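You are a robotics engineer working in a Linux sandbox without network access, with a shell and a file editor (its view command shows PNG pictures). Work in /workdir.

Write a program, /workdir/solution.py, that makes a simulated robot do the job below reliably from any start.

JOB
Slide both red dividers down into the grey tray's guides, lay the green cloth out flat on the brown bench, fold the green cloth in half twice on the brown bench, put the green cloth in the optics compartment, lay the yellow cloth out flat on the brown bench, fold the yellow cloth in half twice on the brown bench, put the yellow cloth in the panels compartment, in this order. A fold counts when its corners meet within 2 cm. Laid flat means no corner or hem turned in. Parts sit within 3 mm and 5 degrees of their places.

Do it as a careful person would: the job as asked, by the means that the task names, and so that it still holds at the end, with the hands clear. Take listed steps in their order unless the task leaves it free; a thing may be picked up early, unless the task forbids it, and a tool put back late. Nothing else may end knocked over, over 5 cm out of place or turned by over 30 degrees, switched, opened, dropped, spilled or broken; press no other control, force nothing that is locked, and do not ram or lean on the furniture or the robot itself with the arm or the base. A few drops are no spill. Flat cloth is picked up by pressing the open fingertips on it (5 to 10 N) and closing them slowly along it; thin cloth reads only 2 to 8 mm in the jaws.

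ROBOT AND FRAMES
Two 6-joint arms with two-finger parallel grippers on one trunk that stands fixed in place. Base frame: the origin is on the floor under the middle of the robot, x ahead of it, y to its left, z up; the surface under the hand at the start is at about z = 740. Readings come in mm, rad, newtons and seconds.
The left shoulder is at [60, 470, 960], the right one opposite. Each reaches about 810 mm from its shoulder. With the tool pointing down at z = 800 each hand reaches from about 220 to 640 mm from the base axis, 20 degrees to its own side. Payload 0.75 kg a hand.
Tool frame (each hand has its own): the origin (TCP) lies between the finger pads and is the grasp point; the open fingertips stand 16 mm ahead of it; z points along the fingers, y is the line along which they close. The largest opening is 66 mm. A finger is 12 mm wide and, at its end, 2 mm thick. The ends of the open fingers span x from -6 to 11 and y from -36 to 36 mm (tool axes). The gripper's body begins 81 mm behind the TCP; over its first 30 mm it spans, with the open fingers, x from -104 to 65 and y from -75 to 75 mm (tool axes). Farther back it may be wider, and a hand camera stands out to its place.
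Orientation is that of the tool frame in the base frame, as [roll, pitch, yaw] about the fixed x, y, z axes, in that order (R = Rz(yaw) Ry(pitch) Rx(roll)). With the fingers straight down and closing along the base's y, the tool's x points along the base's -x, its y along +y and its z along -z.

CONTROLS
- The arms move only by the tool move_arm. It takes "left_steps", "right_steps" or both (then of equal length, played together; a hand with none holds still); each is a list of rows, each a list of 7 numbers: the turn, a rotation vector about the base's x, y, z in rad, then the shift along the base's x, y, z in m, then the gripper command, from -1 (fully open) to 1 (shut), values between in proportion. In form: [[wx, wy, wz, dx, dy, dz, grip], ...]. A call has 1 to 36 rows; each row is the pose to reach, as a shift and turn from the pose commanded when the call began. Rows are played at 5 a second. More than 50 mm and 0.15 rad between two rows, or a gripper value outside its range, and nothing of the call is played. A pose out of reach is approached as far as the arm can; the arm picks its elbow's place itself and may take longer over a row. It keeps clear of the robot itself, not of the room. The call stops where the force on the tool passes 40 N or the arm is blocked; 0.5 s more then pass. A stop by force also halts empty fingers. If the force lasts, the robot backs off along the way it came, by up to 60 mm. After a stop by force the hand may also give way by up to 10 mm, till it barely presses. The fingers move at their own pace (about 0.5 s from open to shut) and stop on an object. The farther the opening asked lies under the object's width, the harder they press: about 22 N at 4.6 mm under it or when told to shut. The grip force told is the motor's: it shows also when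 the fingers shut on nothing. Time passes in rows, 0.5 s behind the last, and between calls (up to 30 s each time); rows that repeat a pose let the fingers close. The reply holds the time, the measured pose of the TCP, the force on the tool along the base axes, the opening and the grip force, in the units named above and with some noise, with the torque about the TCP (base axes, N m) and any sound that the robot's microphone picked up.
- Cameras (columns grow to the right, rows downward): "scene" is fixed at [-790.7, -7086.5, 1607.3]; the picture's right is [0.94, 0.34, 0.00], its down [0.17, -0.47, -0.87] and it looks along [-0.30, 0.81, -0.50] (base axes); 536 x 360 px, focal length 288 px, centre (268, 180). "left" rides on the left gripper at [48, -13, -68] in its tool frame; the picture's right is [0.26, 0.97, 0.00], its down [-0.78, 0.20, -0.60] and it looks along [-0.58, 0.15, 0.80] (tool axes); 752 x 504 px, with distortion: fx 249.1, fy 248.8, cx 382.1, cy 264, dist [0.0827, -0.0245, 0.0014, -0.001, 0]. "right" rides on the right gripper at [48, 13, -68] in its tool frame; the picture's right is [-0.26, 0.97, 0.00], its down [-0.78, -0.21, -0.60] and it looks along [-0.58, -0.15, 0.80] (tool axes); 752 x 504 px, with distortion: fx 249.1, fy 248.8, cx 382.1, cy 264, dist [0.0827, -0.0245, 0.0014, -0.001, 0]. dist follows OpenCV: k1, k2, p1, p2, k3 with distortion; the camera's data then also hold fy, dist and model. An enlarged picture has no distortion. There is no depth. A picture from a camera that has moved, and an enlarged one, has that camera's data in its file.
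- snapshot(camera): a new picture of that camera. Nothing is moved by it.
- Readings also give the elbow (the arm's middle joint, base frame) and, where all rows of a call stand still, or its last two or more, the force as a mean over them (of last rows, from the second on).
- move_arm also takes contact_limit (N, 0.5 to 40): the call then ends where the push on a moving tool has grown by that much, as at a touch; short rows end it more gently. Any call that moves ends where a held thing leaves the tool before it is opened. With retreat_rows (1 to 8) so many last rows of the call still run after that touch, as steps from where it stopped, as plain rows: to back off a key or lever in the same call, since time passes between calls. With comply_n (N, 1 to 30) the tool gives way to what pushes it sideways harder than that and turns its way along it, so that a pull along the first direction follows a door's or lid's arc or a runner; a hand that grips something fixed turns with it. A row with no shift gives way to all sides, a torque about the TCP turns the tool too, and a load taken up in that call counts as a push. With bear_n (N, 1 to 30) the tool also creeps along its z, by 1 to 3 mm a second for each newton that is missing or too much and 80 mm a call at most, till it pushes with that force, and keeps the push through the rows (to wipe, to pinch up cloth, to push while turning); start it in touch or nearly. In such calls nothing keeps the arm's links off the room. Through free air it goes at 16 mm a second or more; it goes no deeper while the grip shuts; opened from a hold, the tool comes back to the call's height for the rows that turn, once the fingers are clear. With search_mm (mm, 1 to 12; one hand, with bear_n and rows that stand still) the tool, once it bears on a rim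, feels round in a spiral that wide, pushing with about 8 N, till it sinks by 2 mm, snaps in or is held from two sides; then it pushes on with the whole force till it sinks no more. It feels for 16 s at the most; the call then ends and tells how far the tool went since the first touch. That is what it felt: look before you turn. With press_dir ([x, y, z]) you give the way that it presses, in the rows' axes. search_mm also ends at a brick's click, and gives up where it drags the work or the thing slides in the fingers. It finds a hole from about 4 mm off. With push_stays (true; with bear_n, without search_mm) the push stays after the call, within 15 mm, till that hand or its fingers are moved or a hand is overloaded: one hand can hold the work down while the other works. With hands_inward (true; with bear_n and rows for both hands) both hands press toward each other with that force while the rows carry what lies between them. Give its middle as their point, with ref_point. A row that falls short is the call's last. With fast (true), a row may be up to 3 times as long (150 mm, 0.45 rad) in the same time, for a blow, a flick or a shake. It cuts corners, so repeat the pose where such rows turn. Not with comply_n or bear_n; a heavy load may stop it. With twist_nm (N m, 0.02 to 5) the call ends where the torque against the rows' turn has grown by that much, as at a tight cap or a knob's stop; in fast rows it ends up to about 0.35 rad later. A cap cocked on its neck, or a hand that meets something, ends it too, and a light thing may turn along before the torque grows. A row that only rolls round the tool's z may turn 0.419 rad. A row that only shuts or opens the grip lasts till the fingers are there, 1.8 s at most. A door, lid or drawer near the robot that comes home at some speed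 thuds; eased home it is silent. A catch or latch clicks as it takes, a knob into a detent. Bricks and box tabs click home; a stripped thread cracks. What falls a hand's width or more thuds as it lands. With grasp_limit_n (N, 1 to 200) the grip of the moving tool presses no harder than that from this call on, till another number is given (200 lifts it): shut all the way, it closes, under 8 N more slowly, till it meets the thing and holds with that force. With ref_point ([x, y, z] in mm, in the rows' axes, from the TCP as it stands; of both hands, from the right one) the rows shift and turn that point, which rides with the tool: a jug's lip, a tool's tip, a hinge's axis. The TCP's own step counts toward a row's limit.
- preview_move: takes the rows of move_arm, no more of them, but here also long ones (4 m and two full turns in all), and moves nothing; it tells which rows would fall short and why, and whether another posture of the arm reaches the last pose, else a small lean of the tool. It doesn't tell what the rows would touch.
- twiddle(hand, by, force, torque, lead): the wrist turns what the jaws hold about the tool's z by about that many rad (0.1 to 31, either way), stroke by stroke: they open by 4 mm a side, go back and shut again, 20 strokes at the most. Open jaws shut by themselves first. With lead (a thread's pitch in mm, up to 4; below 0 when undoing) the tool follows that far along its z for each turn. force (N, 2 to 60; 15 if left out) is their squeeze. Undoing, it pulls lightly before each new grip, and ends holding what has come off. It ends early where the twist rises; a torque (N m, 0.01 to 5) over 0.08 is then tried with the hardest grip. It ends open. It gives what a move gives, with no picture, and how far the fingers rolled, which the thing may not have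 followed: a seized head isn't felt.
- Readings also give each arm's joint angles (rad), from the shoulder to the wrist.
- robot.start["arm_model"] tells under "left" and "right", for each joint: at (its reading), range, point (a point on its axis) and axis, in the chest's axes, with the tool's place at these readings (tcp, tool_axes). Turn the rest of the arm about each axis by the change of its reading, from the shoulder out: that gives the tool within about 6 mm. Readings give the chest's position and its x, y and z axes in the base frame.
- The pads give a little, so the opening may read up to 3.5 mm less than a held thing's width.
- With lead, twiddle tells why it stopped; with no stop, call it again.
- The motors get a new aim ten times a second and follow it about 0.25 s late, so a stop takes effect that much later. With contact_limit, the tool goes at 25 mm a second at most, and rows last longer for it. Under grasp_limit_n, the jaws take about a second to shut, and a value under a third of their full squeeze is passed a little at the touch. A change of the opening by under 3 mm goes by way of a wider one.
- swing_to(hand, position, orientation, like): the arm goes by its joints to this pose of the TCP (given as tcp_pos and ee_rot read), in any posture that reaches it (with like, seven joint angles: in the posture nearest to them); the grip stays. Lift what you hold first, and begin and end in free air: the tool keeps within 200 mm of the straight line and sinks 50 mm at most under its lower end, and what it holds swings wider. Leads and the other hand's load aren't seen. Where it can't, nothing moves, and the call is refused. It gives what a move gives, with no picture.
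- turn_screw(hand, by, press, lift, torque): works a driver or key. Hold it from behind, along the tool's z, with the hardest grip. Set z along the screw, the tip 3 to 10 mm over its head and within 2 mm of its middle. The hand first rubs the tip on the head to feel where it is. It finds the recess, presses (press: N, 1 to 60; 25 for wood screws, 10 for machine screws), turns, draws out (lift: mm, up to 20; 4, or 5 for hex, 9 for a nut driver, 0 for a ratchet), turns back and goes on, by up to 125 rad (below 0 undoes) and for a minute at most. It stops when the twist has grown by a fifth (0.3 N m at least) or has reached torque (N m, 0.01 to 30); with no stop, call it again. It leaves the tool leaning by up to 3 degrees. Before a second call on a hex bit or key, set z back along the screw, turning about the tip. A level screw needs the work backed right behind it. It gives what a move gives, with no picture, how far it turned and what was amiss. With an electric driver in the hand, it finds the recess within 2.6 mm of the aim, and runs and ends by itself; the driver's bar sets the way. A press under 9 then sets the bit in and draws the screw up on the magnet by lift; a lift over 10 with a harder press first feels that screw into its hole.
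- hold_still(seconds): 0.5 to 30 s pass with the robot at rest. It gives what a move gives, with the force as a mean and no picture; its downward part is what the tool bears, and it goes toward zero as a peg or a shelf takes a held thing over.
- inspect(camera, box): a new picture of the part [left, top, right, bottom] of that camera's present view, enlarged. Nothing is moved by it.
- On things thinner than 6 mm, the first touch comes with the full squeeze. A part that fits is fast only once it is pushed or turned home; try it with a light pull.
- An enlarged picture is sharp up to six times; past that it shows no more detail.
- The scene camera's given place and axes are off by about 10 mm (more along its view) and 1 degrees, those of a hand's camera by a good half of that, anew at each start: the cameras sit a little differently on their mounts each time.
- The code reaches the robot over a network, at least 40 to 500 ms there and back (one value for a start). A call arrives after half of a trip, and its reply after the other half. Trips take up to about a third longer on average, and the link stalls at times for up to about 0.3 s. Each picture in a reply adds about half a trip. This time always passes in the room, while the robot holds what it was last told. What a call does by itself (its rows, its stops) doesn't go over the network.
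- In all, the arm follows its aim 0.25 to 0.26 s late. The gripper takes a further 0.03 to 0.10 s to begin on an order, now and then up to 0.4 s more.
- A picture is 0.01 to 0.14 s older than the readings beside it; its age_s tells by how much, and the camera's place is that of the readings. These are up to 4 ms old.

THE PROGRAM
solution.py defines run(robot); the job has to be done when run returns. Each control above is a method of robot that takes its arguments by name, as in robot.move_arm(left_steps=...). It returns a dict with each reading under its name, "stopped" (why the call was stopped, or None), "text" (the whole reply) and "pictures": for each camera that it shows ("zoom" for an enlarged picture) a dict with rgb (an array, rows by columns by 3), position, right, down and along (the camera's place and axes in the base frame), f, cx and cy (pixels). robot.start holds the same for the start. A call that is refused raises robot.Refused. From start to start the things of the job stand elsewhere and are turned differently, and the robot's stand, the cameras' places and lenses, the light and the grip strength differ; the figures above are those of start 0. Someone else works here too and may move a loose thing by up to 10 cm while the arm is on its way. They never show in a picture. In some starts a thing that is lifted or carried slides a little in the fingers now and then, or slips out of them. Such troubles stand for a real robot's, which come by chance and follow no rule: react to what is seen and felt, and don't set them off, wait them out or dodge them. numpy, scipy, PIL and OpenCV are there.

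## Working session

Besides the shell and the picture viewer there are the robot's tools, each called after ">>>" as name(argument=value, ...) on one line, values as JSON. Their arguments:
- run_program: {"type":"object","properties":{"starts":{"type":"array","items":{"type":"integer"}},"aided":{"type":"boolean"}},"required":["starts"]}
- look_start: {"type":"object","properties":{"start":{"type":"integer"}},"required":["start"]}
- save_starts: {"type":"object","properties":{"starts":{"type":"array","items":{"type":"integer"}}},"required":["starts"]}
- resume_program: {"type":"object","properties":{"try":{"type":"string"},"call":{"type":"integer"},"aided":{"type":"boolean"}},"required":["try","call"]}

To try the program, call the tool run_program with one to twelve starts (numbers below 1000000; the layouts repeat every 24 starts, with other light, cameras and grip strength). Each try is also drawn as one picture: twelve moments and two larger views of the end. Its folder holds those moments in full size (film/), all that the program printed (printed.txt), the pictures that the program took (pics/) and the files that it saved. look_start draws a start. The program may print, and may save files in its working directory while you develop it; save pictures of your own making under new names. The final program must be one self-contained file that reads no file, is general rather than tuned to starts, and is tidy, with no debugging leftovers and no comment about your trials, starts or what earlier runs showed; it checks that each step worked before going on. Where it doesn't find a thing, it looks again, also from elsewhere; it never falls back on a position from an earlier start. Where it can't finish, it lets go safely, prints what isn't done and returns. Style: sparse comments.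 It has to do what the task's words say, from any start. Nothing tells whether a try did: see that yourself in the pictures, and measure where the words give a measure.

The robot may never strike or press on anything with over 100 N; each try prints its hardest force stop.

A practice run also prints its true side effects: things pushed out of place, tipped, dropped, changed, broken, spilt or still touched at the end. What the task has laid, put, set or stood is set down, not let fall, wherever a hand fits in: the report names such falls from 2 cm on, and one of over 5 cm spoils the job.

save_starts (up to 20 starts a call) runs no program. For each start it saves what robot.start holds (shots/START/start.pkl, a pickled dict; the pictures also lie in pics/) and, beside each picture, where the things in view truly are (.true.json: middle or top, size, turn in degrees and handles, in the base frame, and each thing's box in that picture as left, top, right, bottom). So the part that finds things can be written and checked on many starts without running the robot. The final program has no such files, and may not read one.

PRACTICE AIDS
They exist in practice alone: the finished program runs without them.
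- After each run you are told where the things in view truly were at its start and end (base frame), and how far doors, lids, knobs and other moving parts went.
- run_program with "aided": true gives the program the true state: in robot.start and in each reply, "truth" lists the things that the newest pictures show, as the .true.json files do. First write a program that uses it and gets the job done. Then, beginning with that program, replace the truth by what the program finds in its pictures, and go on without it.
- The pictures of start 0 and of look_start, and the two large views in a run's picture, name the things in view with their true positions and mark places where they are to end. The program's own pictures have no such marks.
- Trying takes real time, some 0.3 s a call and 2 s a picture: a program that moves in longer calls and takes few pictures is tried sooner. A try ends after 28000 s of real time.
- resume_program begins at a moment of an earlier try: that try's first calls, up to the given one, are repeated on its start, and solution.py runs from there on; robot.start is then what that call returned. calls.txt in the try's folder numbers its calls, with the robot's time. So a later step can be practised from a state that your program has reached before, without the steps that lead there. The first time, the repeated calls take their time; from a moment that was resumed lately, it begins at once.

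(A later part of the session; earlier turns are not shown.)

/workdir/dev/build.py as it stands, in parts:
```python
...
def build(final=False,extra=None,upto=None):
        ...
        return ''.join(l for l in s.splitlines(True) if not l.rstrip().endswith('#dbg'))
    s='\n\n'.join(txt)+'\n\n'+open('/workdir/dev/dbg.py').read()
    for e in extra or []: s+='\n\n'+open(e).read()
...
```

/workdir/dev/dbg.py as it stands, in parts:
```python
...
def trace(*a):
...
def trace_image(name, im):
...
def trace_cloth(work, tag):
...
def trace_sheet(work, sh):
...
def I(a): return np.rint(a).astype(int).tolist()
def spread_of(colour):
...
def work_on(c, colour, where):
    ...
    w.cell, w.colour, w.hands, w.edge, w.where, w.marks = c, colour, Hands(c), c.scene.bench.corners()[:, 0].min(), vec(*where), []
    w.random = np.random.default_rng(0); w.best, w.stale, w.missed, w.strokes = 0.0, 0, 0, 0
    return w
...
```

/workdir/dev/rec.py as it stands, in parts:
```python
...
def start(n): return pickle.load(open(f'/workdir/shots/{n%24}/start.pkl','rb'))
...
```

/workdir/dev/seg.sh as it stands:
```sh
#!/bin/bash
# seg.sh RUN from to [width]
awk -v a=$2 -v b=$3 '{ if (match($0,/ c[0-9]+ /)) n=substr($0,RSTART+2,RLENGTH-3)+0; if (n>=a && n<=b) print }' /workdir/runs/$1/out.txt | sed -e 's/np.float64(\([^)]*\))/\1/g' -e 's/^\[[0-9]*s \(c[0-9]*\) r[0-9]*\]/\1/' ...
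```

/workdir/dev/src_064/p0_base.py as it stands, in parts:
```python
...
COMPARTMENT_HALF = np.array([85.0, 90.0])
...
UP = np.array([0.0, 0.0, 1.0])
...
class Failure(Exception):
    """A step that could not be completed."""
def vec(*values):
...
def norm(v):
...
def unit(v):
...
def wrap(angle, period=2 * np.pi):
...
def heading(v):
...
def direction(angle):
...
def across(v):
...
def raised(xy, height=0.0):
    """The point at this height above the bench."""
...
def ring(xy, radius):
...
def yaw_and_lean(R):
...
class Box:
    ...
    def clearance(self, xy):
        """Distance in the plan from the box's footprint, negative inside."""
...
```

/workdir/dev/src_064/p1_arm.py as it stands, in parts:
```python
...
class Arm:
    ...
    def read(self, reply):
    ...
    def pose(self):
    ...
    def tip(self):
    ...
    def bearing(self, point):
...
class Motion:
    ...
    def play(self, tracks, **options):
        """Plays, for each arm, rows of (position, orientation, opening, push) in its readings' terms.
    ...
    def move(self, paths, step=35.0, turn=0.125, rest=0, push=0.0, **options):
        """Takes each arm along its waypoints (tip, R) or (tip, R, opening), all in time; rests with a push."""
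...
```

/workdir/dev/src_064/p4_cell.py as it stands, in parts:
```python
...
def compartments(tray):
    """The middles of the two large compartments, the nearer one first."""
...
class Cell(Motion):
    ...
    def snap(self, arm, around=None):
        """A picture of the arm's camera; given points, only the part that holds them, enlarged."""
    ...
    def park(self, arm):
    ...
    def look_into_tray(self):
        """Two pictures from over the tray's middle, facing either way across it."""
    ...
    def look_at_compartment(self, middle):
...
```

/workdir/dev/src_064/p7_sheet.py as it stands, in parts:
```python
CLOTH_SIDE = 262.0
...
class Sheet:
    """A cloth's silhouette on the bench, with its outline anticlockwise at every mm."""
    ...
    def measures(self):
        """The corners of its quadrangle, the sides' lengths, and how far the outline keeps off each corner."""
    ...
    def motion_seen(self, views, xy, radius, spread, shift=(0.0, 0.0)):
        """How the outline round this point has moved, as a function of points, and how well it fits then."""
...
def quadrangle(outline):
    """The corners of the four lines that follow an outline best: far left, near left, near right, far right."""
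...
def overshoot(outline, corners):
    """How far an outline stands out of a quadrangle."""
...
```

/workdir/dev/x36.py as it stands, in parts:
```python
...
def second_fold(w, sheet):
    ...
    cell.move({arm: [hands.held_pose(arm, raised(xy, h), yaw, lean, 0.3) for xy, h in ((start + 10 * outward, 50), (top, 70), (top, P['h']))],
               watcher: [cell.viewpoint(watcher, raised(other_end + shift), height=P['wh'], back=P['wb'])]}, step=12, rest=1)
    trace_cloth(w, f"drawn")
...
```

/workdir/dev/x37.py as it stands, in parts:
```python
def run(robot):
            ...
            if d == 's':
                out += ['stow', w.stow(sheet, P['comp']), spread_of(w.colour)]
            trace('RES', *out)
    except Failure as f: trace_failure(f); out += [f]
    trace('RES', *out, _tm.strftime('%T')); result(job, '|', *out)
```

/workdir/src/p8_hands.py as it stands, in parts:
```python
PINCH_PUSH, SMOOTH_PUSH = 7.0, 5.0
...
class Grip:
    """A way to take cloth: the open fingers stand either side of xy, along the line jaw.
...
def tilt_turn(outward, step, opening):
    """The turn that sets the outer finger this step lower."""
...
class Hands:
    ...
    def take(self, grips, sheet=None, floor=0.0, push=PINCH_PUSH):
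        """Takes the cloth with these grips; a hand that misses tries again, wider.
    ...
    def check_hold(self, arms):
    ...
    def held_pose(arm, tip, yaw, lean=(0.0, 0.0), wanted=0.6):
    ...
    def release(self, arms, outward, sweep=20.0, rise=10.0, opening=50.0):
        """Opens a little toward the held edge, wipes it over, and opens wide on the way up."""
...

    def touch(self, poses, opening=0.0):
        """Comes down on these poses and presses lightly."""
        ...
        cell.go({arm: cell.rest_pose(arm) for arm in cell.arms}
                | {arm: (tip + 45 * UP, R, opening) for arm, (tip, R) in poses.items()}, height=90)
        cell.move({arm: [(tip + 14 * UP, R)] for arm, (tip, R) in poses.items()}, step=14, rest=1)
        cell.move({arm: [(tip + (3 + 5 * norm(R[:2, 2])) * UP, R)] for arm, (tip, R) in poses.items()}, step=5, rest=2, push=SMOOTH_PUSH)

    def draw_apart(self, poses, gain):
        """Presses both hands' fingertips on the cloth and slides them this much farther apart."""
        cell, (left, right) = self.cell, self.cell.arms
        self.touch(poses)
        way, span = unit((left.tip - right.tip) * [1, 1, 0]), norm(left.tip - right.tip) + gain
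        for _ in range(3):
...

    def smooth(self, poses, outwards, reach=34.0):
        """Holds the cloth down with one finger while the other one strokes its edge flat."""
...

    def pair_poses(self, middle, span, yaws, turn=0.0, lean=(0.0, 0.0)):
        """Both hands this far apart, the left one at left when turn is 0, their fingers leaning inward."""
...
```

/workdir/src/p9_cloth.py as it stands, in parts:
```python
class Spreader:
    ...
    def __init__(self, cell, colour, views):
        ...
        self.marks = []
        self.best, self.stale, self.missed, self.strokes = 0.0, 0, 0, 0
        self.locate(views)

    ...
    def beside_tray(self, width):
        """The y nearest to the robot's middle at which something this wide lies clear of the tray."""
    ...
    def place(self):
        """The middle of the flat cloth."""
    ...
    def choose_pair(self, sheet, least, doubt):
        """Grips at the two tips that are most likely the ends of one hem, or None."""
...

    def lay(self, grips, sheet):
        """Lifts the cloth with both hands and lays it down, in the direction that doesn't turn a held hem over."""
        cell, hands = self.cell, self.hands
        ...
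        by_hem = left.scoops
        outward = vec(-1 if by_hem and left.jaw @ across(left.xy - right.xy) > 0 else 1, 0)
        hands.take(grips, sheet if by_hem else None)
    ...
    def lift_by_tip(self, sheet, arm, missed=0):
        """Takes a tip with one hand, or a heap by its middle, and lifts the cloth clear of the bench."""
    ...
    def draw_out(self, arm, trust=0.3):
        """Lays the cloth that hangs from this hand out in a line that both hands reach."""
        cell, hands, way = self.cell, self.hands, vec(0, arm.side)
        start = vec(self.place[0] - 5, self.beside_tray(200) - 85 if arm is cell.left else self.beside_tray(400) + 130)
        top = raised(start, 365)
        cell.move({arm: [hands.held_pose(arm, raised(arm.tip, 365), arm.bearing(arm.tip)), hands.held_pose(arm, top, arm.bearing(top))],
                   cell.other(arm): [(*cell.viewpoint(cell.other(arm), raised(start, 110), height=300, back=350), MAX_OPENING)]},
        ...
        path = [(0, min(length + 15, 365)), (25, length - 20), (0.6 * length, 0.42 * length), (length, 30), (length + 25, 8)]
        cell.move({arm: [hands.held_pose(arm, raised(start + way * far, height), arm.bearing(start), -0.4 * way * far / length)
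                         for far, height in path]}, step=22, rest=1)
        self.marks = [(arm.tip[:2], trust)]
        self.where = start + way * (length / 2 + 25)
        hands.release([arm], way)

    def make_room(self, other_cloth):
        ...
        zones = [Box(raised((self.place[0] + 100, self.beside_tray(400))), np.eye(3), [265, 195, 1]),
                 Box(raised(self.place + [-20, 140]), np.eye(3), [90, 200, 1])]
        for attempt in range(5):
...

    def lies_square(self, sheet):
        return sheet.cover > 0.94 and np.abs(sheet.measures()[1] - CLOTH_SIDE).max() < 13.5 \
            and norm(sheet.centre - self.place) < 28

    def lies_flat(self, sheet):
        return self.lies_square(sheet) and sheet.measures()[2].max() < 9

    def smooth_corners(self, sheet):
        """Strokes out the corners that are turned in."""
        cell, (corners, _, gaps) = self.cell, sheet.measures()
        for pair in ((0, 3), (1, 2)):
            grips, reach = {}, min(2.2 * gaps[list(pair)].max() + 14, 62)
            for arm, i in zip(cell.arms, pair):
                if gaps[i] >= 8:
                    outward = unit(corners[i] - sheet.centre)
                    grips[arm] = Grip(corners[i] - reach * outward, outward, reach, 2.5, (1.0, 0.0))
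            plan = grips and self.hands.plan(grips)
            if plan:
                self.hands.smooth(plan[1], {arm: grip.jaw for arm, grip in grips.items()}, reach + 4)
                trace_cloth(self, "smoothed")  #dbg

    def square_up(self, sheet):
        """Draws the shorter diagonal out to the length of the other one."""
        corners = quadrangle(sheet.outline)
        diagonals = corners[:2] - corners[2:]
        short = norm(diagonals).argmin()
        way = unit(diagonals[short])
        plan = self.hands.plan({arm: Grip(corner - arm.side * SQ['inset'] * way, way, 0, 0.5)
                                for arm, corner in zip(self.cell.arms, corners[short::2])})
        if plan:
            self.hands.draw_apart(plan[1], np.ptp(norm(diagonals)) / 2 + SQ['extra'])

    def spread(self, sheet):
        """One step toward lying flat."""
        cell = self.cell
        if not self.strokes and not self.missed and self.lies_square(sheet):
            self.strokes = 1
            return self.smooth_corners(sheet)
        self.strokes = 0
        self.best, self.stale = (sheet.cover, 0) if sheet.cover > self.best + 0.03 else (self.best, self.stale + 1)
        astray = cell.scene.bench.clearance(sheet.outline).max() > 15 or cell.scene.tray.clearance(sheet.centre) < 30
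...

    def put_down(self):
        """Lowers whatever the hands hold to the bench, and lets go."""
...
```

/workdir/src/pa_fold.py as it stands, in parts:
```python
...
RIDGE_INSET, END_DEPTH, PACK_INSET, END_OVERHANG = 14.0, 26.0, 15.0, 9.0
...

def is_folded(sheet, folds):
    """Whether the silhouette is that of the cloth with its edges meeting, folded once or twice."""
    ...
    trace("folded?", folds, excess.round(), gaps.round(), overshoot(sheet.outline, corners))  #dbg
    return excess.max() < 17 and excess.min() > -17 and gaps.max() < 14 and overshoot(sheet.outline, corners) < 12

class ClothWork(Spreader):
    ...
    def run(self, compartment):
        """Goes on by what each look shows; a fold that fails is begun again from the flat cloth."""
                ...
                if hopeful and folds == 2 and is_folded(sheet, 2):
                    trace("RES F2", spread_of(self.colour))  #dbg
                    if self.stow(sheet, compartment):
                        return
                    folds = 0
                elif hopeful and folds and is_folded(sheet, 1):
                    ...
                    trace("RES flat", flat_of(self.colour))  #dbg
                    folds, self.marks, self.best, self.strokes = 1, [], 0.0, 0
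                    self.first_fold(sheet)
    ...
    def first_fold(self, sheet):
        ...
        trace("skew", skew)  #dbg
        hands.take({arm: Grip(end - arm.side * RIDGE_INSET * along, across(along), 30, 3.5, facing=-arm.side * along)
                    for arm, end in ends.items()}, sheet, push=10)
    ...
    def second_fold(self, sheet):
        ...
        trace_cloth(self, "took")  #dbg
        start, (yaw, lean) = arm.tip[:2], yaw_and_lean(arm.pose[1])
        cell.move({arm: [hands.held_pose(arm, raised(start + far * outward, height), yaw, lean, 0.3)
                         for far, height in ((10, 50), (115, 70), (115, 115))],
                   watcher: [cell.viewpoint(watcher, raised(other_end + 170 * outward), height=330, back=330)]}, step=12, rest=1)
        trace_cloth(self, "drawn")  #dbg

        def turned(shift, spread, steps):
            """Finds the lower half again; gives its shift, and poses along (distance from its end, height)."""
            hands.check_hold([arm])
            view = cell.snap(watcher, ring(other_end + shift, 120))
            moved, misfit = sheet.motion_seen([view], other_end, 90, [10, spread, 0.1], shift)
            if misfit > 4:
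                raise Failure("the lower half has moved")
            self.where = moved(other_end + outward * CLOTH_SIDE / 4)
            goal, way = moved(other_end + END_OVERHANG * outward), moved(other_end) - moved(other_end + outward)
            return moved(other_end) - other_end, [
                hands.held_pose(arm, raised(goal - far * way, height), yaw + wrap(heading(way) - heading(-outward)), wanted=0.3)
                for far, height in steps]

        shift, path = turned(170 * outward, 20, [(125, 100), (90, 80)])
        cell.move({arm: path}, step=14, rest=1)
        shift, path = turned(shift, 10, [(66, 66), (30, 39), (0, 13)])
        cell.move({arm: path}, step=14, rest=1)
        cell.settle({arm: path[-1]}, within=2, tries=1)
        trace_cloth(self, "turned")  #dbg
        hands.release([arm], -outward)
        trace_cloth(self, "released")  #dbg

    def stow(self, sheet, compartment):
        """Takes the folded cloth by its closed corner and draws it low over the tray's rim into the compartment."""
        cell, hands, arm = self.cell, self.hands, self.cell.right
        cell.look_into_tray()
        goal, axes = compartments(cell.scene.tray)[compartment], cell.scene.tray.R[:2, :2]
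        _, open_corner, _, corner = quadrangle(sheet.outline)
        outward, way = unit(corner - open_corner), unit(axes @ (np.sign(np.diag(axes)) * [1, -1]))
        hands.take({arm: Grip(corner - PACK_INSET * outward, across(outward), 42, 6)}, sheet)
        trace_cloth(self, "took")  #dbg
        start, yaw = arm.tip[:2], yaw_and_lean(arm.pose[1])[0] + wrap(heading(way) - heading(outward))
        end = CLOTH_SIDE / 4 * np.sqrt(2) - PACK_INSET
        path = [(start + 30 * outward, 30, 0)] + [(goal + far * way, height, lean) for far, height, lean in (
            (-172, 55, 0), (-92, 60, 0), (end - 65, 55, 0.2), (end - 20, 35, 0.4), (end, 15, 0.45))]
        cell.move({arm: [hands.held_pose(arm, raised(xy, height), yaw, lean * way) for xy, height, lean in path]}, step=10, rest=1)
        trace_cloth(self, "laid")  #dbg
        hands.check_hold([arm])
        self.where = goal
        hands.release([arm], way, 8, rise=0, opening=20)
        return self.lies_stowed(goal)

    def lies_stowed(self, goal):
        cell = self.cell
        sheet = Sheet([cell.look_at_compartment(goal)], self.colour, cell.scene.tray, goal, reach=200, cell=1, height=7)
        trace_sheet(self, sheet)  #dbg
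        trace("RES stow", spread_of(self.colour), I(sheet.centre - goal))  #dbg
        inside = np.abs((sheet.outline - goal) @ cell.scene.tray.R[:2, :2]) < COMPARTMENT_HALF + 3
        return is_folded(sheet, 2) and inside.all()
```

>>> resume_program(try="064_start3", call=166, aided=true)

```text
start 3: the program ran to its end; ended at 429 s after 82 calls; force stops 0; side effects: none; picture: runs/088_start3/film.png
truly, at the start (base frame, mm): divider middle [328.0, -45.0, 762.0], turned 97.0 degrees; divider middle [509.0, -60.0, 762.0], turned -122.0 degrees; green cloth middle [331.0, 352.0, 758.0], its own corners [[328.0, 333.0, 740.0], [302.0, 270.0, 762.0], [346.0, 247.0, 746.0], [390.0, 421.0, 741.0]], 29% lying open; brown bench top [585.0, 0.0, 740.0], turned -90.0 degrees; optics compartment top [365.0, -310.0, 744.0], turned -90.0 degrees; yellow cloth middle [601.0, 262.0, 758.0], its own corners [[512.0, 333.0, 741.0], [565.0, 268.0, 741.0], [595.0, 176.0, 741.0], [687.0, 203.0, 745.0]], 23% lying open; panels compartment top [589.0, -310.0, 744.0], turned -90.0 degrees; cloth tray middle [477.0, -310.0, 757.0], turned -90.0 degrees
truly, at the end (base frame, mm): divider middle [497.0, -310.0, 766.0], turned 90.0 degrees; divider middle [455.0, -310.0, 766.0], turned -90.0 degrees; green cloth middle [605.0, -300.0, 748.0], its own corners [[558.0, -231.0, 751.0], [562.0, -229.0, 748.0], [555.0, -226.0, 748.0], [552.0, -228.0, 748.0]], 26% lying open; brown bench top [585.0, 0.0, 740.0], turned -90.0 degrees; yellow cloth middle [675.0, 375.0, 754.0], its own corners [[615.0, 362.0, 757.0], [650.0, 387.0, 744.0], [655.0, 353.0, 741.0], [716.0, 284.0, 742.0]], 26% lying open; panels compartment top [588.0, -310.0, 744.0],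 turned -90.0 degrees; cloth tray middle [476.0, -310.0, 757.0], turned -90.0 degrees
```

```bash
cd /workdir; dev/seg.sh 088_start3 0 200 200 | head -70; python dev/sheets.py 5 380 088_start3
```

```text
c0 base='064_start3',do='q12s',comp=1 05:15:02
c3 look green area 1.011 sure 1.00 sides [264. 265. 262. 258.] gaps [0.3 4.9 7.2 4.2] [[548,118],[284,131],[290,-135],[551,-140]]
c3    truth [[549,-142,1],[289,-129,13],[286,127,8],[547,120,1]] 0.99 13.0
c6 apart 15.31 15.31
c7 apart 15.31 6.8
c8 apart 15.31 3.24
c13 look green area 1.025 sure 1.00 sides [264. 264. 262. 266.] gaps [2.3 4.  7.6 2.6] [[549,123],[284,125],[283,-139],[545,-143]]
c13    truth [[545,-145,1],[283,-133,11],[286,122,8],[548,122,1]] 0.99 11.0
c13 RES dt 18 z [1,13,8,1] open 0.99 top 13.0 Q dt 4 z [1,11,8,1] open 0.99 top 11.0
c13 skew -0.13
c15 motion [-0.77  2.35] 0.1 0.47 53
c16 motion [ 0.21 -1.77] 0.38 0.39 53
c21 STOP stopped in row 4 (left hand): the held thing left the tool; the commanded pose is now the measured one
c22 closed [([-0.4,-1.0,2.6],0.0),([0.6,-0.8,3.0],7.6)]
c23 took [('l',0.0,-90,0.3),('r',1.8,89,0.3)]
c25 motion [-0.48 -7.64] 0.13 0.6 63
c29 closed [([0.1,0.7,2.6],2.0)]
c30 took [('l',2.0,-90,0.3)]
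c31 took l[413,103,17]w2.0 r[414,-129,19]w1.8 [[527,-149,1],[306,-139,11],[304,118,6],[522,118,1]] 0.84 32.0
c33 hanging l[411,104,135]w2.0 r[414,-129,133]w1.8 [[435,-146,15],[397,-133,19],[399,121,21],[447,113,29]] 0.13 146.0
c35 laid l[367,220,14]w1.8 r[369,-8,15]w1.8 [[255,-32,4],[258,-20,11],[257,237,6],[257,234,5]] 0.47 31.0
c40 look green area 0.515 sure 1.00 sides [133. 270. 131. 259.] gaps [5.7 7.1 5.  1.7] [[386,233],[254,242],[252,-29],[383,-26]]
c40    truth [[254,-32,5],[257,-19,10],[257,238,6],[257,234,5]] 0.49 11.0
c40 folded? 1 [ 2.  8.  0. -3.] [6. 7. 5. 2.] 3.15
c40 RES dt 18 z [1,13,8,1] open 0.99 top 13.0 Q dt 4 z [1,11,8,1] open 0.99 top 11.0 F1 True L[0,4,1] R[3,13,5]
c42 motion [-0.06 -0.13] -0.04 0.33 78
c47 closed [([-2.9,-3.1,9.8],2.5)]
c48 took [('l',2.0,0,0.13)]
c49 took l[319,2,14]w2.0 [[262,-25,15],[262,-5,26],[257,238,6],[257,234,5]] 0.47 28.0
c51 drawn l[319,-110,112]w2.0 [[258,-124,100],[262,-101,102],[259,84,7],[258,81,5]] 0.39 129.0
c52 motion [   0.63 -144.33] 4.79 0.54 204
c54 motion [  -0.78 -144.36] 7.5 1.01 142
c56 turned l[320,83,14]w2.0 [[260,72,11],[267,90,5],[257,90,5],[256,86,4]] 0.26 24.0
c59 released l[320,113,88]w49.9 r[212,-157,279]w65.5 [[257,75,7],[261,90,4],[256,90,3],[256,86,2]] 0.27 21.0
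c62 look green area 0.257 sure 1.00 sides [136. 130. 133. 128.] gaps [2.6 5.8 4.  2.4] [[391,104],[255,94],[269,-35],[402,-23]]
c62    truth [[257,75,7],[261,90,4],[256,90,3],[256,86,2]] 0.27 21.0
c62 folded? 2 [ 5. -1.  2. -3.] [3. 6. 4. 2.] 3.1
c62 RES dt 18 z [1,13,8,1] open 0.99 top 13.0 Q dt 4 z [1,11,8,1] open 0.99 top 11.0 F1 True L[0,4,1] R[3,13,5] F2 True max 16 pairs [4. 5.] open 0.27 top 21.0
c66 tray [ 472.09 -313.26  757.  ] -0.25 [141  46  43  24  41  25 141  47] 1.0 1.14 [([476.0,-310.0,757.0],-90.0)]
c68 motion [-3.4   0.81] -0.31 0.55 72
c73 closed [([1.4,0.8,2.7],2.2)]
c74 took [('r',2.0,126,0.3)]
c75 took r[387,-15,19]w2.0 [[265,77,7],[269,83,3],[263,82,3],[262,77,2]] 0.24 36.0
c78 laid r[640,-366,20]w2.0 [[555,-233,10],[559,-232,7],[552,-230,7],[549,-232,7]] 0.24 38.0
c82 look green area 0.263 sure 0.96 sides [144. 134. 124. 134.] gaps [12.3  4.   1.5  1. ] [[690,-253],[548,-228],[531,-360],[653,-382]]
c82    truth [[555,-235,11],[559,-233,8],[552,-230,8],[549,-232,8]] 0.26 38.0
c82 RES stow max 10 pairs [4. 5.] open 0.26 top 38.0 [21,9]
c82 folded? 2 [13.  3. -7.  3.] [12.  4.  2.  1.] 6.34
c82 RES dt 18 z [1,13,8,1] open 0.99 top 13.0 Q dt 4 z [1,11,8,1] open 0.99 top 11.0 F1 True L[0,4,1] R[3,13,5] F2 True max 16 pairs [4. 5.] open 0.27 top 21.0 stow False max 10 pairs [4. 5.] open 0.2
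c82 RES dt 18 z [1,13,8,1] open 0.99 top 13.0 Q dt 4 z [1,11,8,1] open 0.99 top 11.0 F1 True L[0,4,1] R[3,13,5] F2 True max 16 pairs [4. 5.] open 0.27 top 21.0 stow False max 10 pairs [4. 5.] open 0.2
```

View /tmp/a.png

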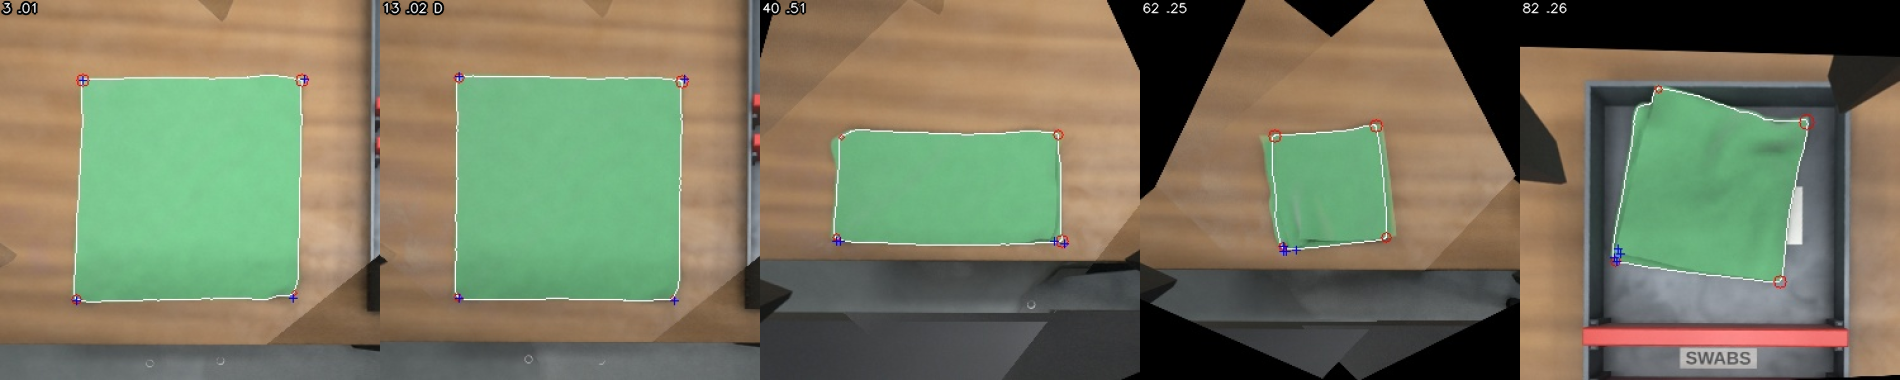

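```bash
cd /workdir; python - <<'E'
p='/workdir/src/p9_cloth.py'; s=open(p).read()
s=s.replace('''        self.best, self.stale, self.missed, self.strokes = 0.0, 0, 0, 0
''','''        self.best, self.stale, self.missed, self.touches = 0.0, 0, 0, []
''')
a=s.index('    def lies_square('); b=s.index('    def put_down(')
s=s[:a]+'''    def lies_square(self, sheet):
        return sheet.cover > 0.94 and np.abs(sheet.measures()[1] - CLOTH_SIDE).max() < 13.5 \\
            and norm(sheet.centre - self.place) < 28

    def touch_due(self, sheet):
        """What a cloth that lies square still needs before it is folded, or None."""
        corners, _, gaps = sheet.measures()
        skew = np.ptp(norm(corners[:2] - corners[2:]))
        for touch, flaw, limits in ((self.square_up, skew, (7, 11)), (self.smooth_corners, gaps.max(), (7.5, 11))):
            done = self.touches.count(touch)
            if done < len(limits) and flaw > limits[done]:
                return touch
        return None

    def lies_flat(self, sheet):
        return self.lies_square(sheet) and not self.touch_due(sheet) and sheet.measures()[2].max() < 11

    def smooth_corners(self, sheet):
        """Strokes out the corners that are turned in."""
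        corners, _, gaps = sheet.measures()
        for pair in ((0, 3), (1, 2)):
            self.hands.smooth({arm: (corners[i], unit(corners[i] - sheet.centre)) for arm, i in zip(self.cell.arms, pair)
                               if gaps[i] > 6.5}, min(2.2 * gaps[list(pair)].max() + 16, 62))

    def square_up(self, sheet):
        """Draws the shorter diagonal out to the length of the other one."""
        corners = quadrangle(sheet.outline)
        diagonals = corners[:2] - corners[2:]
        short = norm(diagonals).argmin()
        way = unit(diagonals[short])
        self.hands.draw_apart({arm: Grip(corner - arm.side * 24 * way, way, 0, 0.5)
                               for arm, corner in zip(self.cell.arms, corners[short::2])}, np.ptp(norm(diagonals)) / 2 + 6)

    def spread(self, sheet):
        """One step toward lying flat."""
        cell = self.cell
        touch = not self.missed and self.lies_square(sheet) and self.touch_due(sheet)
        if touch:
            self.touches.append(touch)
            return touch(sheet)
        self.best, self.stale = (sheet.cover, 0) if sheet.cover > self.best + 0.03 else (self.best, self.stale + 1)
        # A corner that no stroke brings out is tucked under.
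        turn_over, self.touches = self.smooth_corners in self.touches or self.stale % 3 == 2, []
        astray = cell.scene.bench.clearance(sheet.outline).max() > 15 or cell.scene.tray.clearance(sheet.centre) < 30
        grips = None
        if sheet.cover > 0.33 or self.marks:
            least = 0.12 if self.stale < 4 or sheet.cover > 0.7 else 0.9
            grips = self.choose_pair(sheet, least, 0.07 * self.stale + 0.3 * self.missed)
        if grips:
            return self.lay(grips, sheet, turn_over)
        arm = cell.left if (sheet.centre[1] > -60) != (self.missed % 3 == 2) else cell.right
        self.draw_out(arm, self.lift_by_tip(sheet, arm, self.missed + astray))
        self.best = 0.0

'''+s[b:]
s=s.replace('''    def lay(self, grips, sheet):
        """Lifts the cloth with both hands and lays it down, in the direction that doesn't turn a held hem over."""''','''    def lay(self, grips, sheet, turn_over):
        """Lifts the cloth with both hands and lays it down; one held by a hem keeps its face, or is turned over."""''')
s=s.replace('''outward = vec(-1 if by_hem and left.jaw @ across(left.xy - right.xy) > 0 else 1, 0)''','''outward = vec(-1 if by_hem and (left.jaw @ across(left.xy - right.xy) > 0) != turn_over else 1, 0)''')
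s=s.replace('''        start = vec(self.place[0] - 5, self.beside_tray(200) - 85 if arm is cell.left else self.beside_tray(400) + 130)
        top = raised(start, 365)
''','''        start = vec(self.place[0] - 5, self.beside_tray(200) - 85 if arm is cell.left else 100)
        top, room = raised(start, 365), np.inf if arm is cell.left else start[1] - cell.scene.tray.corners()[:, 1].max() - 50
''')
s=s.replace('''raised(start + way * far, height), arm.bearing(start), -0.4''','''raised(start + way * min(far, room), height), arm.bearing(start), -0.4''')
s=s.replace('''        self.where = start + way * (length / 2 + 25)
        hands.release([arm], way)''','''        self.where = arm.tip[:2] - way * min(length, room) / 2
        hands.release([arm], way, 12)''')
s=s.replace('''Box(raised(self.place + [-20, 140]), np.eye(3), [90, 200, 1])]''','''Box(raised(self.place + [-50, 140]), np.eye(3), [120, 200, 1])]''')
open(p,'w').write(s)

p='/workdir/src/p8_hands.py'; s=open(p).read()
s=s.replace('''    def draw_apart(self, poses, gain):
        """Presses both hands' fingertips on the cloth and slides them this much farther apart."""
        cell, (left, right) = self.cell, self.cell.arms
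        self.touch(poses)
''','''    def draw_apart(self, grips, gain):
        """Presses both hands' fingertips on the cloth and slides them this much farther apart."""
        cell, (left, right), plan = self.cell, self.cell.arms, self.plan(grips)
        if not plan:
            return
        poses = plan[1]
        self.touch(poses)
''')
a=s.index('    def smooth('); b=s.index('    def pair_poses(')
s=s[:a]+'''    def smooth(self, corners, reach):
        """Holds the cloth down with one finger while the other one strokes a corner (point, way out) flat."""
        cell = self.cell
        plan = corners and self.plan({arm: Grip(xy - (reach - 4) * outward, outward, reach, 2.5, (1.0, 0.0))
                                      for arm, (xy, outward) in corners.items()})
        if not plan:
            return
        ways = {arm: np.sign(R[:2, 1] @ corners[arm][1]) * R[:, 1] for arm, (_, R) in plan[1].items()}
        poses = {arm: (tip, tilt_turn(ways[arm], -2.5, reach) @ R) for arm, (tip, R) in plan[1].items()}
        self.touch(poses)
        openings = np.minimum(np.arange(5, reach + 12, 5), reach)
        cell.play({arm: [(arm.read_p + (ways[arm] / 2 + 0.03 * UP) * w, arm.read_R, w, SMOOTH_PUSH) for w in openings] for arm in poses})
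        cell.move({arm: [(arm.tip + 40 * UP, R)] for arm, (tip, R) in poses.items()}, step=12)

'''+s[b:]
s=s.replace("def touch(self, poses, opening=0.0):","def touch(self, poses):").replace("(tip + 45 * UP, R, opening) for arm, (tip, R) in poses.items()}, height=90)\n        cell.move({arm: [(tip + 14","(tip + 45 * UP, R, 0) for arm, (tip, R) in poses.items()}, height=90)\n        cell.move({arm: [(tip + 14")
open(p,'w').write(s)

p='/workdir/src/pa_fold.py'; s=open(p).read()
s=s.replace("folds, self.marks, self.best, self.strokes = 1, [], 0.0, 0","folds, self.marks, self.best, self.touches = 1, [], 0.0, []")
s=s.replace("across(along), 30, 3.5","across(along), 35, 3.5")
s=s.replace('''        trace_cloth(self, "released")  #dbg

    def stow''','''        trace_cloth(self, "released")  #dbg
        trace("RES F2 raw", spread_of(self.colour))  #dbg
        hands.smooth({arm: (moved(near_left), unit(moved(near_left) - self.where))}, 44)

    def stow''')
s=s.replace('''        def turned(shift, spread, steps):
            """Finds the lower half again; gives its shift, and poses along (distance from its end, height)."""
            hands.check_hold([arm])
            view = cell.snap(watcher, ring(other_end + shift, 120))
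            moved, misfit = sheet.motion_seen([view], other_end, 90, [10, spread, 0.1], shift)
            if misfit > 4:
                raise Failure("the lower half has moved")
            self.where = moved(other_end + outward * CLOTH_SIDE / 4)
            goal, way = moved(other_end + END_OVERHANG * outward), moved(other_end) - moved(other_end + outward)
            return moved(other_end) - other_end, [
                hands.held_pose(arm, raised(goal - far * way, height), yaw + wrap(heading(way) - heading(-outward)), wanted=0.3)
                for far, height in steps]

        shift, path = turned(170 * outward, 20, [(125, 100), (90, 80)])
        cell.move({arm: path}, step=14, rest=1)
        shift, path = turned(shift, 10, [(66, 66), (30, 39), (0, 13)])
        cell.move({arm: path}, step=14, rest=1)
''','''        for spread, steps in ((20, [(125, 100), (90, 80)]), (10, [(66, 66), (30, 39), (0, 13)])):
            hands.check_hold([arm])
            view = cell.snap(watcher, ring(other_end + shift, 120))
            moved, misfit = sheet.motion_seen([view], other_end, 90, [10, spread, 0.1], shift)
            if misfit > 4:
                raise Failure("the lower half has moved")
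            shift, self.where = moved(other_end) - other_end, moved(other_end + outward * CLOTH_SIDE / 4)
            goal, way = moved(other_end + END_OVERHANG * outward), moved(other_end) - moved(other_end + outward)
            path = [hands.held_pose(arm, raised(goal - far * way, height), yaw + wrap(heading(way) - heading(-outward)), wanted=0.3)
                    for far, height in steps]
            cell.move({arm: path}, step=14, rest=1)
''')
s=s.replace('''        start, (yaw, lean) = arm.tip[:2], yaw_and_lean(arm.pose[1])
        cell.move({arm: [hands.held_pose(arm, raised(start + far''','''        start, (yaw, lean), shift = arm.tip[:2], yaw_and_lean(arm.pose[1]), 155 * outward
        cell.move({arm: [hands.held_pose(arm, raised(start + far''').replace("raised(other_end + 170 * outward)","raised(other_end + shift)")
s=s.replace('''        trace_cloth(self, "drawn")  #dbg

''','''        trace_cloth(self, "drawn")  #dbg
''')
a=s.index('    def stow(')
s=s[:a]+'''    def stow(self, sheet, compartment):
        """Takes the folded cloth by its closed corner and draws it low over the tray's rim into the compartment."""
        cell, hands, arm = self.cell, self.hands, self.cell.right
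        cell.look_into_tray()
        goal, axes = compartments(cell.scene.tray)[compartment], cell.scene.tray.R[:2, :2]
        _, open_corner, _, corner = quadrangle(sheet.outline)
        outward, diagonal = unit(corner - open_corner), heading(axes @ (np.sign(np.diag(axes)) * [1, -1]))
        hands.take({arm: Grip(corner - PACK_INSET * outward, across(outward), 42, 6)}, sheet)
        trace_cloth(self, "took")  #dbg
        # On the way to the far compartment the dividers hold one side of the cloth back, so that it trails askew.
        way, askew = direction(diagonal + 0.12 * compartment), direction(diagonal - 0.1 * compartment)
        yaw = yaw_and_lean(arm.pose[1])[0] + wrap(heading(way) - heading(outward))
        end = goal + askew * (CLOTH_SIDE / 4 * np.sqrt(2) - PACK_INSET)
        path = [(arm.tip[:2] + 30 * outward, 30, 0)] + [(end - far * way, height, lean) for far, height, lean in (
            (250, 55, 0), (170, 60, 0), (65, 55, 0.2), (20, 35, 0.4), (0, 15, 0.45))]
        cell.move({arm: [hands.held_pose(arm, raised(xy, height), yaw, lean * way) for xy, height, lean in path]}, step=10, rest=1)
        trace_cloth(self, "laid")  #dbg
        self.where = goal
        hands.release([arm], way, 6, rise=0, opening=20)

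    def lies_stowed(self, compartment):
        cell = self.cell
        goal = compartments(cell.scene.tray)[compartment]
        cell.park(cell.left)
        sheet = Sheet([cell.look_at_compartment(goal)], self.colour, cell.scene.tray, goal, reach=200, cell=1, height=7)
        trace_sheet(self, sheet)  #dbg
        trace("RES stow", spread_of(self.colour), I(sheet.centre - goal))  #dbg
        inside = np.abs((sheet.outline - goal) @ cell.scene.tray.R[:2, :2]) < COMPARTMENT_HALF + 14
        return is_folded(sheet, 2, slack=9) and inside.all()
'''
s=s.replace('''                    if self.stow(sheet, compartment):
                        return
''','''                    if self.cell.scene.tray.clearance(sheet.centre) > -40:
                        self.stow(sheet, compartment)
                    if self.lies_stowed(compartment):
                        return
''')
s=s.replace("def is_folded(sheet, folds):","def is_folded(sheet, folds, slack=0.0):").replace("return excess.max() < 17 and excess.min() > -17 and gaps.max() < 14 and overshoot(sheet.outline, corners) < 12","return max(np.abs(excess).max() - 17, gaps.max() - 14, overshoot(sheet.outline, corners) - 12) < slack")
s=s.replace('''                    trace("RES F2", spread_of(self.colour))  #dbg
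''','''                    trace("RES F2", spread_of(self.colour))  #dbg
                    trace_close(self, sheet)  #dbg
''')
open(p,'w').write(s)
p='/workdir/dev/dbg.py'; s=open(p).read()
s=s.replace("w.best, w.stale, w.missed, w.strokes = 0.0, 0, 0, 0","w.best, w.stale, w.missed, w.touches = 0.0, 0, 0, []")
s+='''
def trace_close(work, sheet):
    c = work.cell; k = quadrangle(sheet.outline)[1]
    trace_image('close', c.snap(c.left, ring(k + [20, -20], 60)).rgb[..., ::-1])
'''
open(p,'w').write(s)
p='/workdir/dev/x37.py'; s=open(p).read()
s=s.replace("out += ['stow', w.stow(sheet, P['comp']), spread_of(w.colour)]","w.stow(sheet, P['comp']); out += ['stow', w.lies_stowed(P['comp']), spread_of(w.colour)]")
s=s.replace("            trace('RES', *out)\n","            if d == 'r':\n                w.run(P['comp']); out += ['run', spread_of(w.colour)]\n")
open(p,'w').write(s)
E
cat dev/x32.py; echo "base='064_start1',do='r',comp=1" > dev/queue.txt; python dev/build.py dev/x37.py
```

```text
MOST_STEPS = 20
built 2416 lines
```

>>> resume_program(try="064_start1", call=213, aided=true)

```text
start 1: the program ran to its end; ended at 816 s after 206 calls; force stops 0; side effects: none; picture: runs/089_start1/film.png
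truly, at the start (base frame, mm): divider middle [394.0, -157.0, 762.0], turned 166.0 degrees; divider middle [550.0, -75.0, 762.0], turned -170.0 degrees; green cloth middle [341.0, 162.0, 758.0], its own corners [[331.0, 151.0, 740.0], [301.0, 97.0, 749.0], [329.0, 117.0, 776.0], [384.0, 235.0, 741.0]], 27% lying open; brown bench top [585.0, -100.0, 740.0], turned -90.0 degrees; optics compartment top [365.0, -410.0, 744.0], turned -90.0 degrees; yellow cloth middle [532.0, 215.0, 762.0], its own corners [[502.0, 321.0, 741.0], [490.0, 219.0, 741.0], [473.0, 172.0, 741.0], [595.0, 140.0, 743.0]], 23% lying open; panels compartment top [589.0, -410.0, 744.0], turned -90.0 degrees
truly, at the end (base frame, mm): divider middle [498.0, -409.0, 766.0], turned 90.0 degrees; divider middle [456.0, -410.0, 766.0], turned 90.0 degrees; green cloth middle [593.0, -409.0, 755.0], its own corners [[546.0, -342.0, 752.0], [541.0, -358.0, 749.0], [532.0, -340.0, 747.0], [541.0, -345.0, 748.0]], 22% lying open; brown bench top [585.0, -100.0, 740.0], turned -90.0 degrees; yellow cloth middle [661.0, 345.0, 756.0], its own corners [[600.0, 316.0, 757.0], [620.0, 411.0, 742.0], [673.0, 307.0, 741.0], [642.0, 373.0, 740.0]], 18% lying open; panels compartment top [588.0, -410.0, 744.0], turned -90.0 degrees; cloth tray middle [476.0, -410.0, 757.0], turned -90.0 degrees
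```

```bash
cd /workdir; dev/seg.sh 089_start1 0 200 170 | grep -v -E "motion|truth|apart" | head -70; python dev/sheets.py 6 320 089_start1
```

```text
c0 base='064_start1',do='r',comp=1 05:21:34
c3 look green area 0.981 sure 1.00 sides [256. 263. 259. 256.] gaps [3.7 6.7 7.  3.6] [[541,128],[286,150],[274,-112],[533,-129]]
c6 look green area 0.983 sure 1.00 sides [256. 263. 260. 257.] gaps [3.4 7.2 7.3 3. ] [[541,128],[286,150],[273,-112],[533,-129]]
c16 look green area 1.008 sure 1.00 sides [260. 265. 261. 261.] gaps [3.5 5.3 7.4 1.7] [[548,127],[290,147],[269,-118],[530,-134]]
c16 RES flat dt -0 z [14,8,7,1] open 0.99 top 14.0
c16 skew 0.32
c24 closed [([-0.7,-1.0,3.3],3.7),([2.2,3.0,3.7],2.8)]
c25 took [('l',1.8,-94,0.3),('r',2.1,85,0.3)]
c26 took l[417,126,17]w1.8 r[399,-114,17]w2.1 [[508,-138,10],[289,-120,7],[306,139,6],[528,121,1]] 0.86 27.0
c28 hanging l[407,126,134]w1.8 r[407,-113,135]w2.1 [[419,-134,28],[379,-125,25],[408,126,17],[412,124,12]] 0.14 142.0
c30 laid l[374,229,16]w1.8 r[374,-11,14]w2.1 [[260,-28,1],[265,-24,9],[264,233,9],[256,233,4]] 0.46 23.0
c35 look green area 0.495 sure 1.00 sides [134. 263. 124. 260.] gaps [3.7 3.7 4.1 3.7] [[395,233],[261,231],[257,-32],[381,-26]]
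c35 folded? 1 [ 3.  1. -7. -2.] [4. 4. 4. 4.] 5.0
c35 RES F1 L[6,-1,6] R[6,5,8]
c42 closed [([-2.6,-1.7,4.6],4.1)]
c43 took [('l',2.1,-1,0.13)]
c44 took l[321,2,17]w2.1 [[272,-25,3],[273,-13,17],[266,228,9],[261,228,3]] 0.45 27.0
c46 drawn l[319,-112,116]w1.4 [[226,-136,-4],[265,-110,103],[269,99,7],[272,114,5]] 0.48 117.0
c52 turned l[337,100,15]w1.4 [[202,-15,-9],[288,118,6],[274,112,5],[273,121,3]] 0.34 27.0
c55 released l[339,128,90]w49.7 r[212,-154,277]w64.6 [[202,-14,-10],[287,117,8],[273,111,6],[273,121,3]] 0.35 25.0
c55 RES F2 raw max 157 pairs [10. 15.] open 0.35 top 25.0
c63 look green area 0.341 sure 0.85 sides [147. 205. 193. 128.] gaps [ 2.9 16.1 39.1  0.8] [[406,108],[260,126],[198,-69],[384,-18]]
c63 RES undone 2 max 158 pairs [ 8. 12.] open 0.35 top 25.0 L[12,-1,1] R[70,127,13]
c63 pair 0.21 [([251.0,-26.0],44,0.5),([373.0,84.0],44,0.45)]
c69 closed [([0.4,-0.8,3.7],4.6),([0.1,3.1,5.3],4.4)]
c70 STOP stopped in row 4 (left hand): the held thing left the tool; the commanded pose is now the measured one
c71 took [('l',0.0,34,0.3),('r',2.3,-2,0.3)]
c76 closed [([0.0,-1.9,3.2],3.7)]
c77 took [('l',3.5,34,0.3)]
c78 took l[371,85,16]w3.5 r[250,-25,18]w2.3 [[206,-21,15],[289,113,1],[294,112,2],[293,112,1]] 0.25 35.0
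c79 lifted 1 [-48.  52.  46.] 163.61 3.2 2.1
c87 stretch 267.62 264.74 1.8 2.1
c89 laid 1.0 l[536,130,13]w1.8 r[537,-129,12]w2.1 [[500,-143,20],[359,-38,6],[513,167,1],[434,31,2]] 0.54 31.0
c94 look green area 0.566 sure 1.00 sides [160. 267. 221. 201.] gaps [32.6 18.2  7.4  3.3] [[587,57],[498,190],[353,-35],[548,-140]]
c94 pair 1.08 [([498.0,137.0],44,0.5),([398.0,-26.0],44,1.0)]
c99 closed [([-2.9,-4.8,3.6],2.3),([0.2,2.8,4.3],1.8)]
c100 took [('l',2.3,-108,0.3),('r',1.8,13,0.3)]
c101 took l[493,133,16]w2.3 r[395,-24,17]w1.8 [[520,-155,14],[361,-39,18],[497,167,29],[430,34,4]] 0.46 42.0
c102 lifted 1 [-32. -77.  45.] 185.29 2.3 1.8
c104 stretch 190.05 187.27 2.3 1.8
c106 laid 1.0 l[539,95,15]w2.3 r[541,-94,17]w1.8 [[368,-119,1],[536,-120,13],[525,123,11],[404,137,4]] 0.63 44.0
c111 look green area 0.733 sure 1.00 sides [198. 259. 217. 237.] gaps [22.9  3.6  5.7 16. ] [[601,119],[404,137],[365,-119],[581,-117]]
c111 pair 0.73 [([412.0,123.0],32.0,1.0),([378.0,-92.0],32.0,1.0)]
c119 closed [([-4.3,-1.1,1.5],2.8),([-1.4,3.7,3.8],2.1)]
c120 took [('l',1.8,-101,0.03),('r',1.6,82,0.3)]
c121 took l[431,119,20]w1.8 r[396,-99,17]w1.6 [[392,-128,25],[550,-108,31],[532,115,23],[430,128,33]] 0.6 43.0
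c122 lifted 1 [ -9. -93.  91.] 220.62 1.8 1.6
c124 stretch 226.49 224.27 1.8 1.6
c128 laid -1.0 l[301,114,11]w1.8 r[302,-114,11]w1.4 [[289,-135,8],[549,-128,1],[546,129,2],[300,123,23]] 0.95 24.0
c133 look green area 0.993 sure 1.00 sides [259. 259. 261. 260.] gaps [3.2 4.5 1.8 4.9] [[547,131],[288,123],[290,-136],[550,-129]]
c142 look green area 1.006 sure 1.00 sides [258. 259. 264. 265.] gaps [1.7 3.5 2.3 4.4] [[544,135],[286,123],[289,-136],[553,-130]]
c142 RES flat dt 8 z [1,1,4,7] open 0.99 top 9.0
c142 skew 0.92
c149 closed [([-0.3,0.2,3.4],2.5),([2.3,2.4,3.8],2.1)]
c150 took [('l',2.3,-88,0.3),('r',2.1,91,0.3)]
c151 took l[416,117,18]w2.3 r[420,-120,16]w2.1 [[307,-140,1],[535,-131,1],[523,131,3],[303,120,7]] 0.85 30.0
c153 hanging l[418,118,135]w2.3 r[418,-118,135]w2.1 [[415,-137,17],[422,-132,17],[426,130,21],[390,122,24]] 0.12 146.0
c155 laid l[376,228,15]w2.3 r[375,-9,14]w2.1 [[262,-27,3],[262,-25,2],[264,239,7],[263,233,8]] 0.49 25.0
c160 look green area 0.507 sure 1.00 sides [131. 266. 131. 263.] gaps [11.3  4.7  4.7  9.8] [[395,240],[264,240],[260,-26],[391,-23]]
c160 folded? 1 [0. 4. 0. 1.] [11.  5.  5. 10.] 1.64
c160 RES F1 L[-2,-6,1] R[0,-3,1]
c167 closed [([-4.9,-1.9,3.2],9.4)]
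c168 took [('l',2.3,0,0.13)]
c169 took l[327,10,12]w2.3 [[278,-24,11],[276,-19,11],[266,238,7],[264,232,8]] 0.47 23.0
c171 drawn l[326,-105,117]w2.3 [[265,-116,115],[266,-114,111],[273,84,7],[272,78,8]] 0.39 131.0
c176 turned l[335,80,15]w2.3 [[275,90,24],[276,87,20],[272,93,5],[272,90,5]] 0.26 29.0
c179 released l[335,108,90]w49.9 r[214,-145,275]w65.8 [[274,98,11],[271,89,8],[272,93,4],[271,89,4]] 0.26 20.0
c179 RES F2 raw max 12 pairs [4. 4.] open 0.26 top 20.0
c187 look green area 0.259 sure 1.00 sides [130. 135. 134. 129.] gaps [3.2 4.2 2.2 3.2] [[393,103],[264,109],[262,-27],[396,-26]]
c187 folded? 2 [-1.  4.  3. -2.] [3. 4. 2. 3.] 1.98
```

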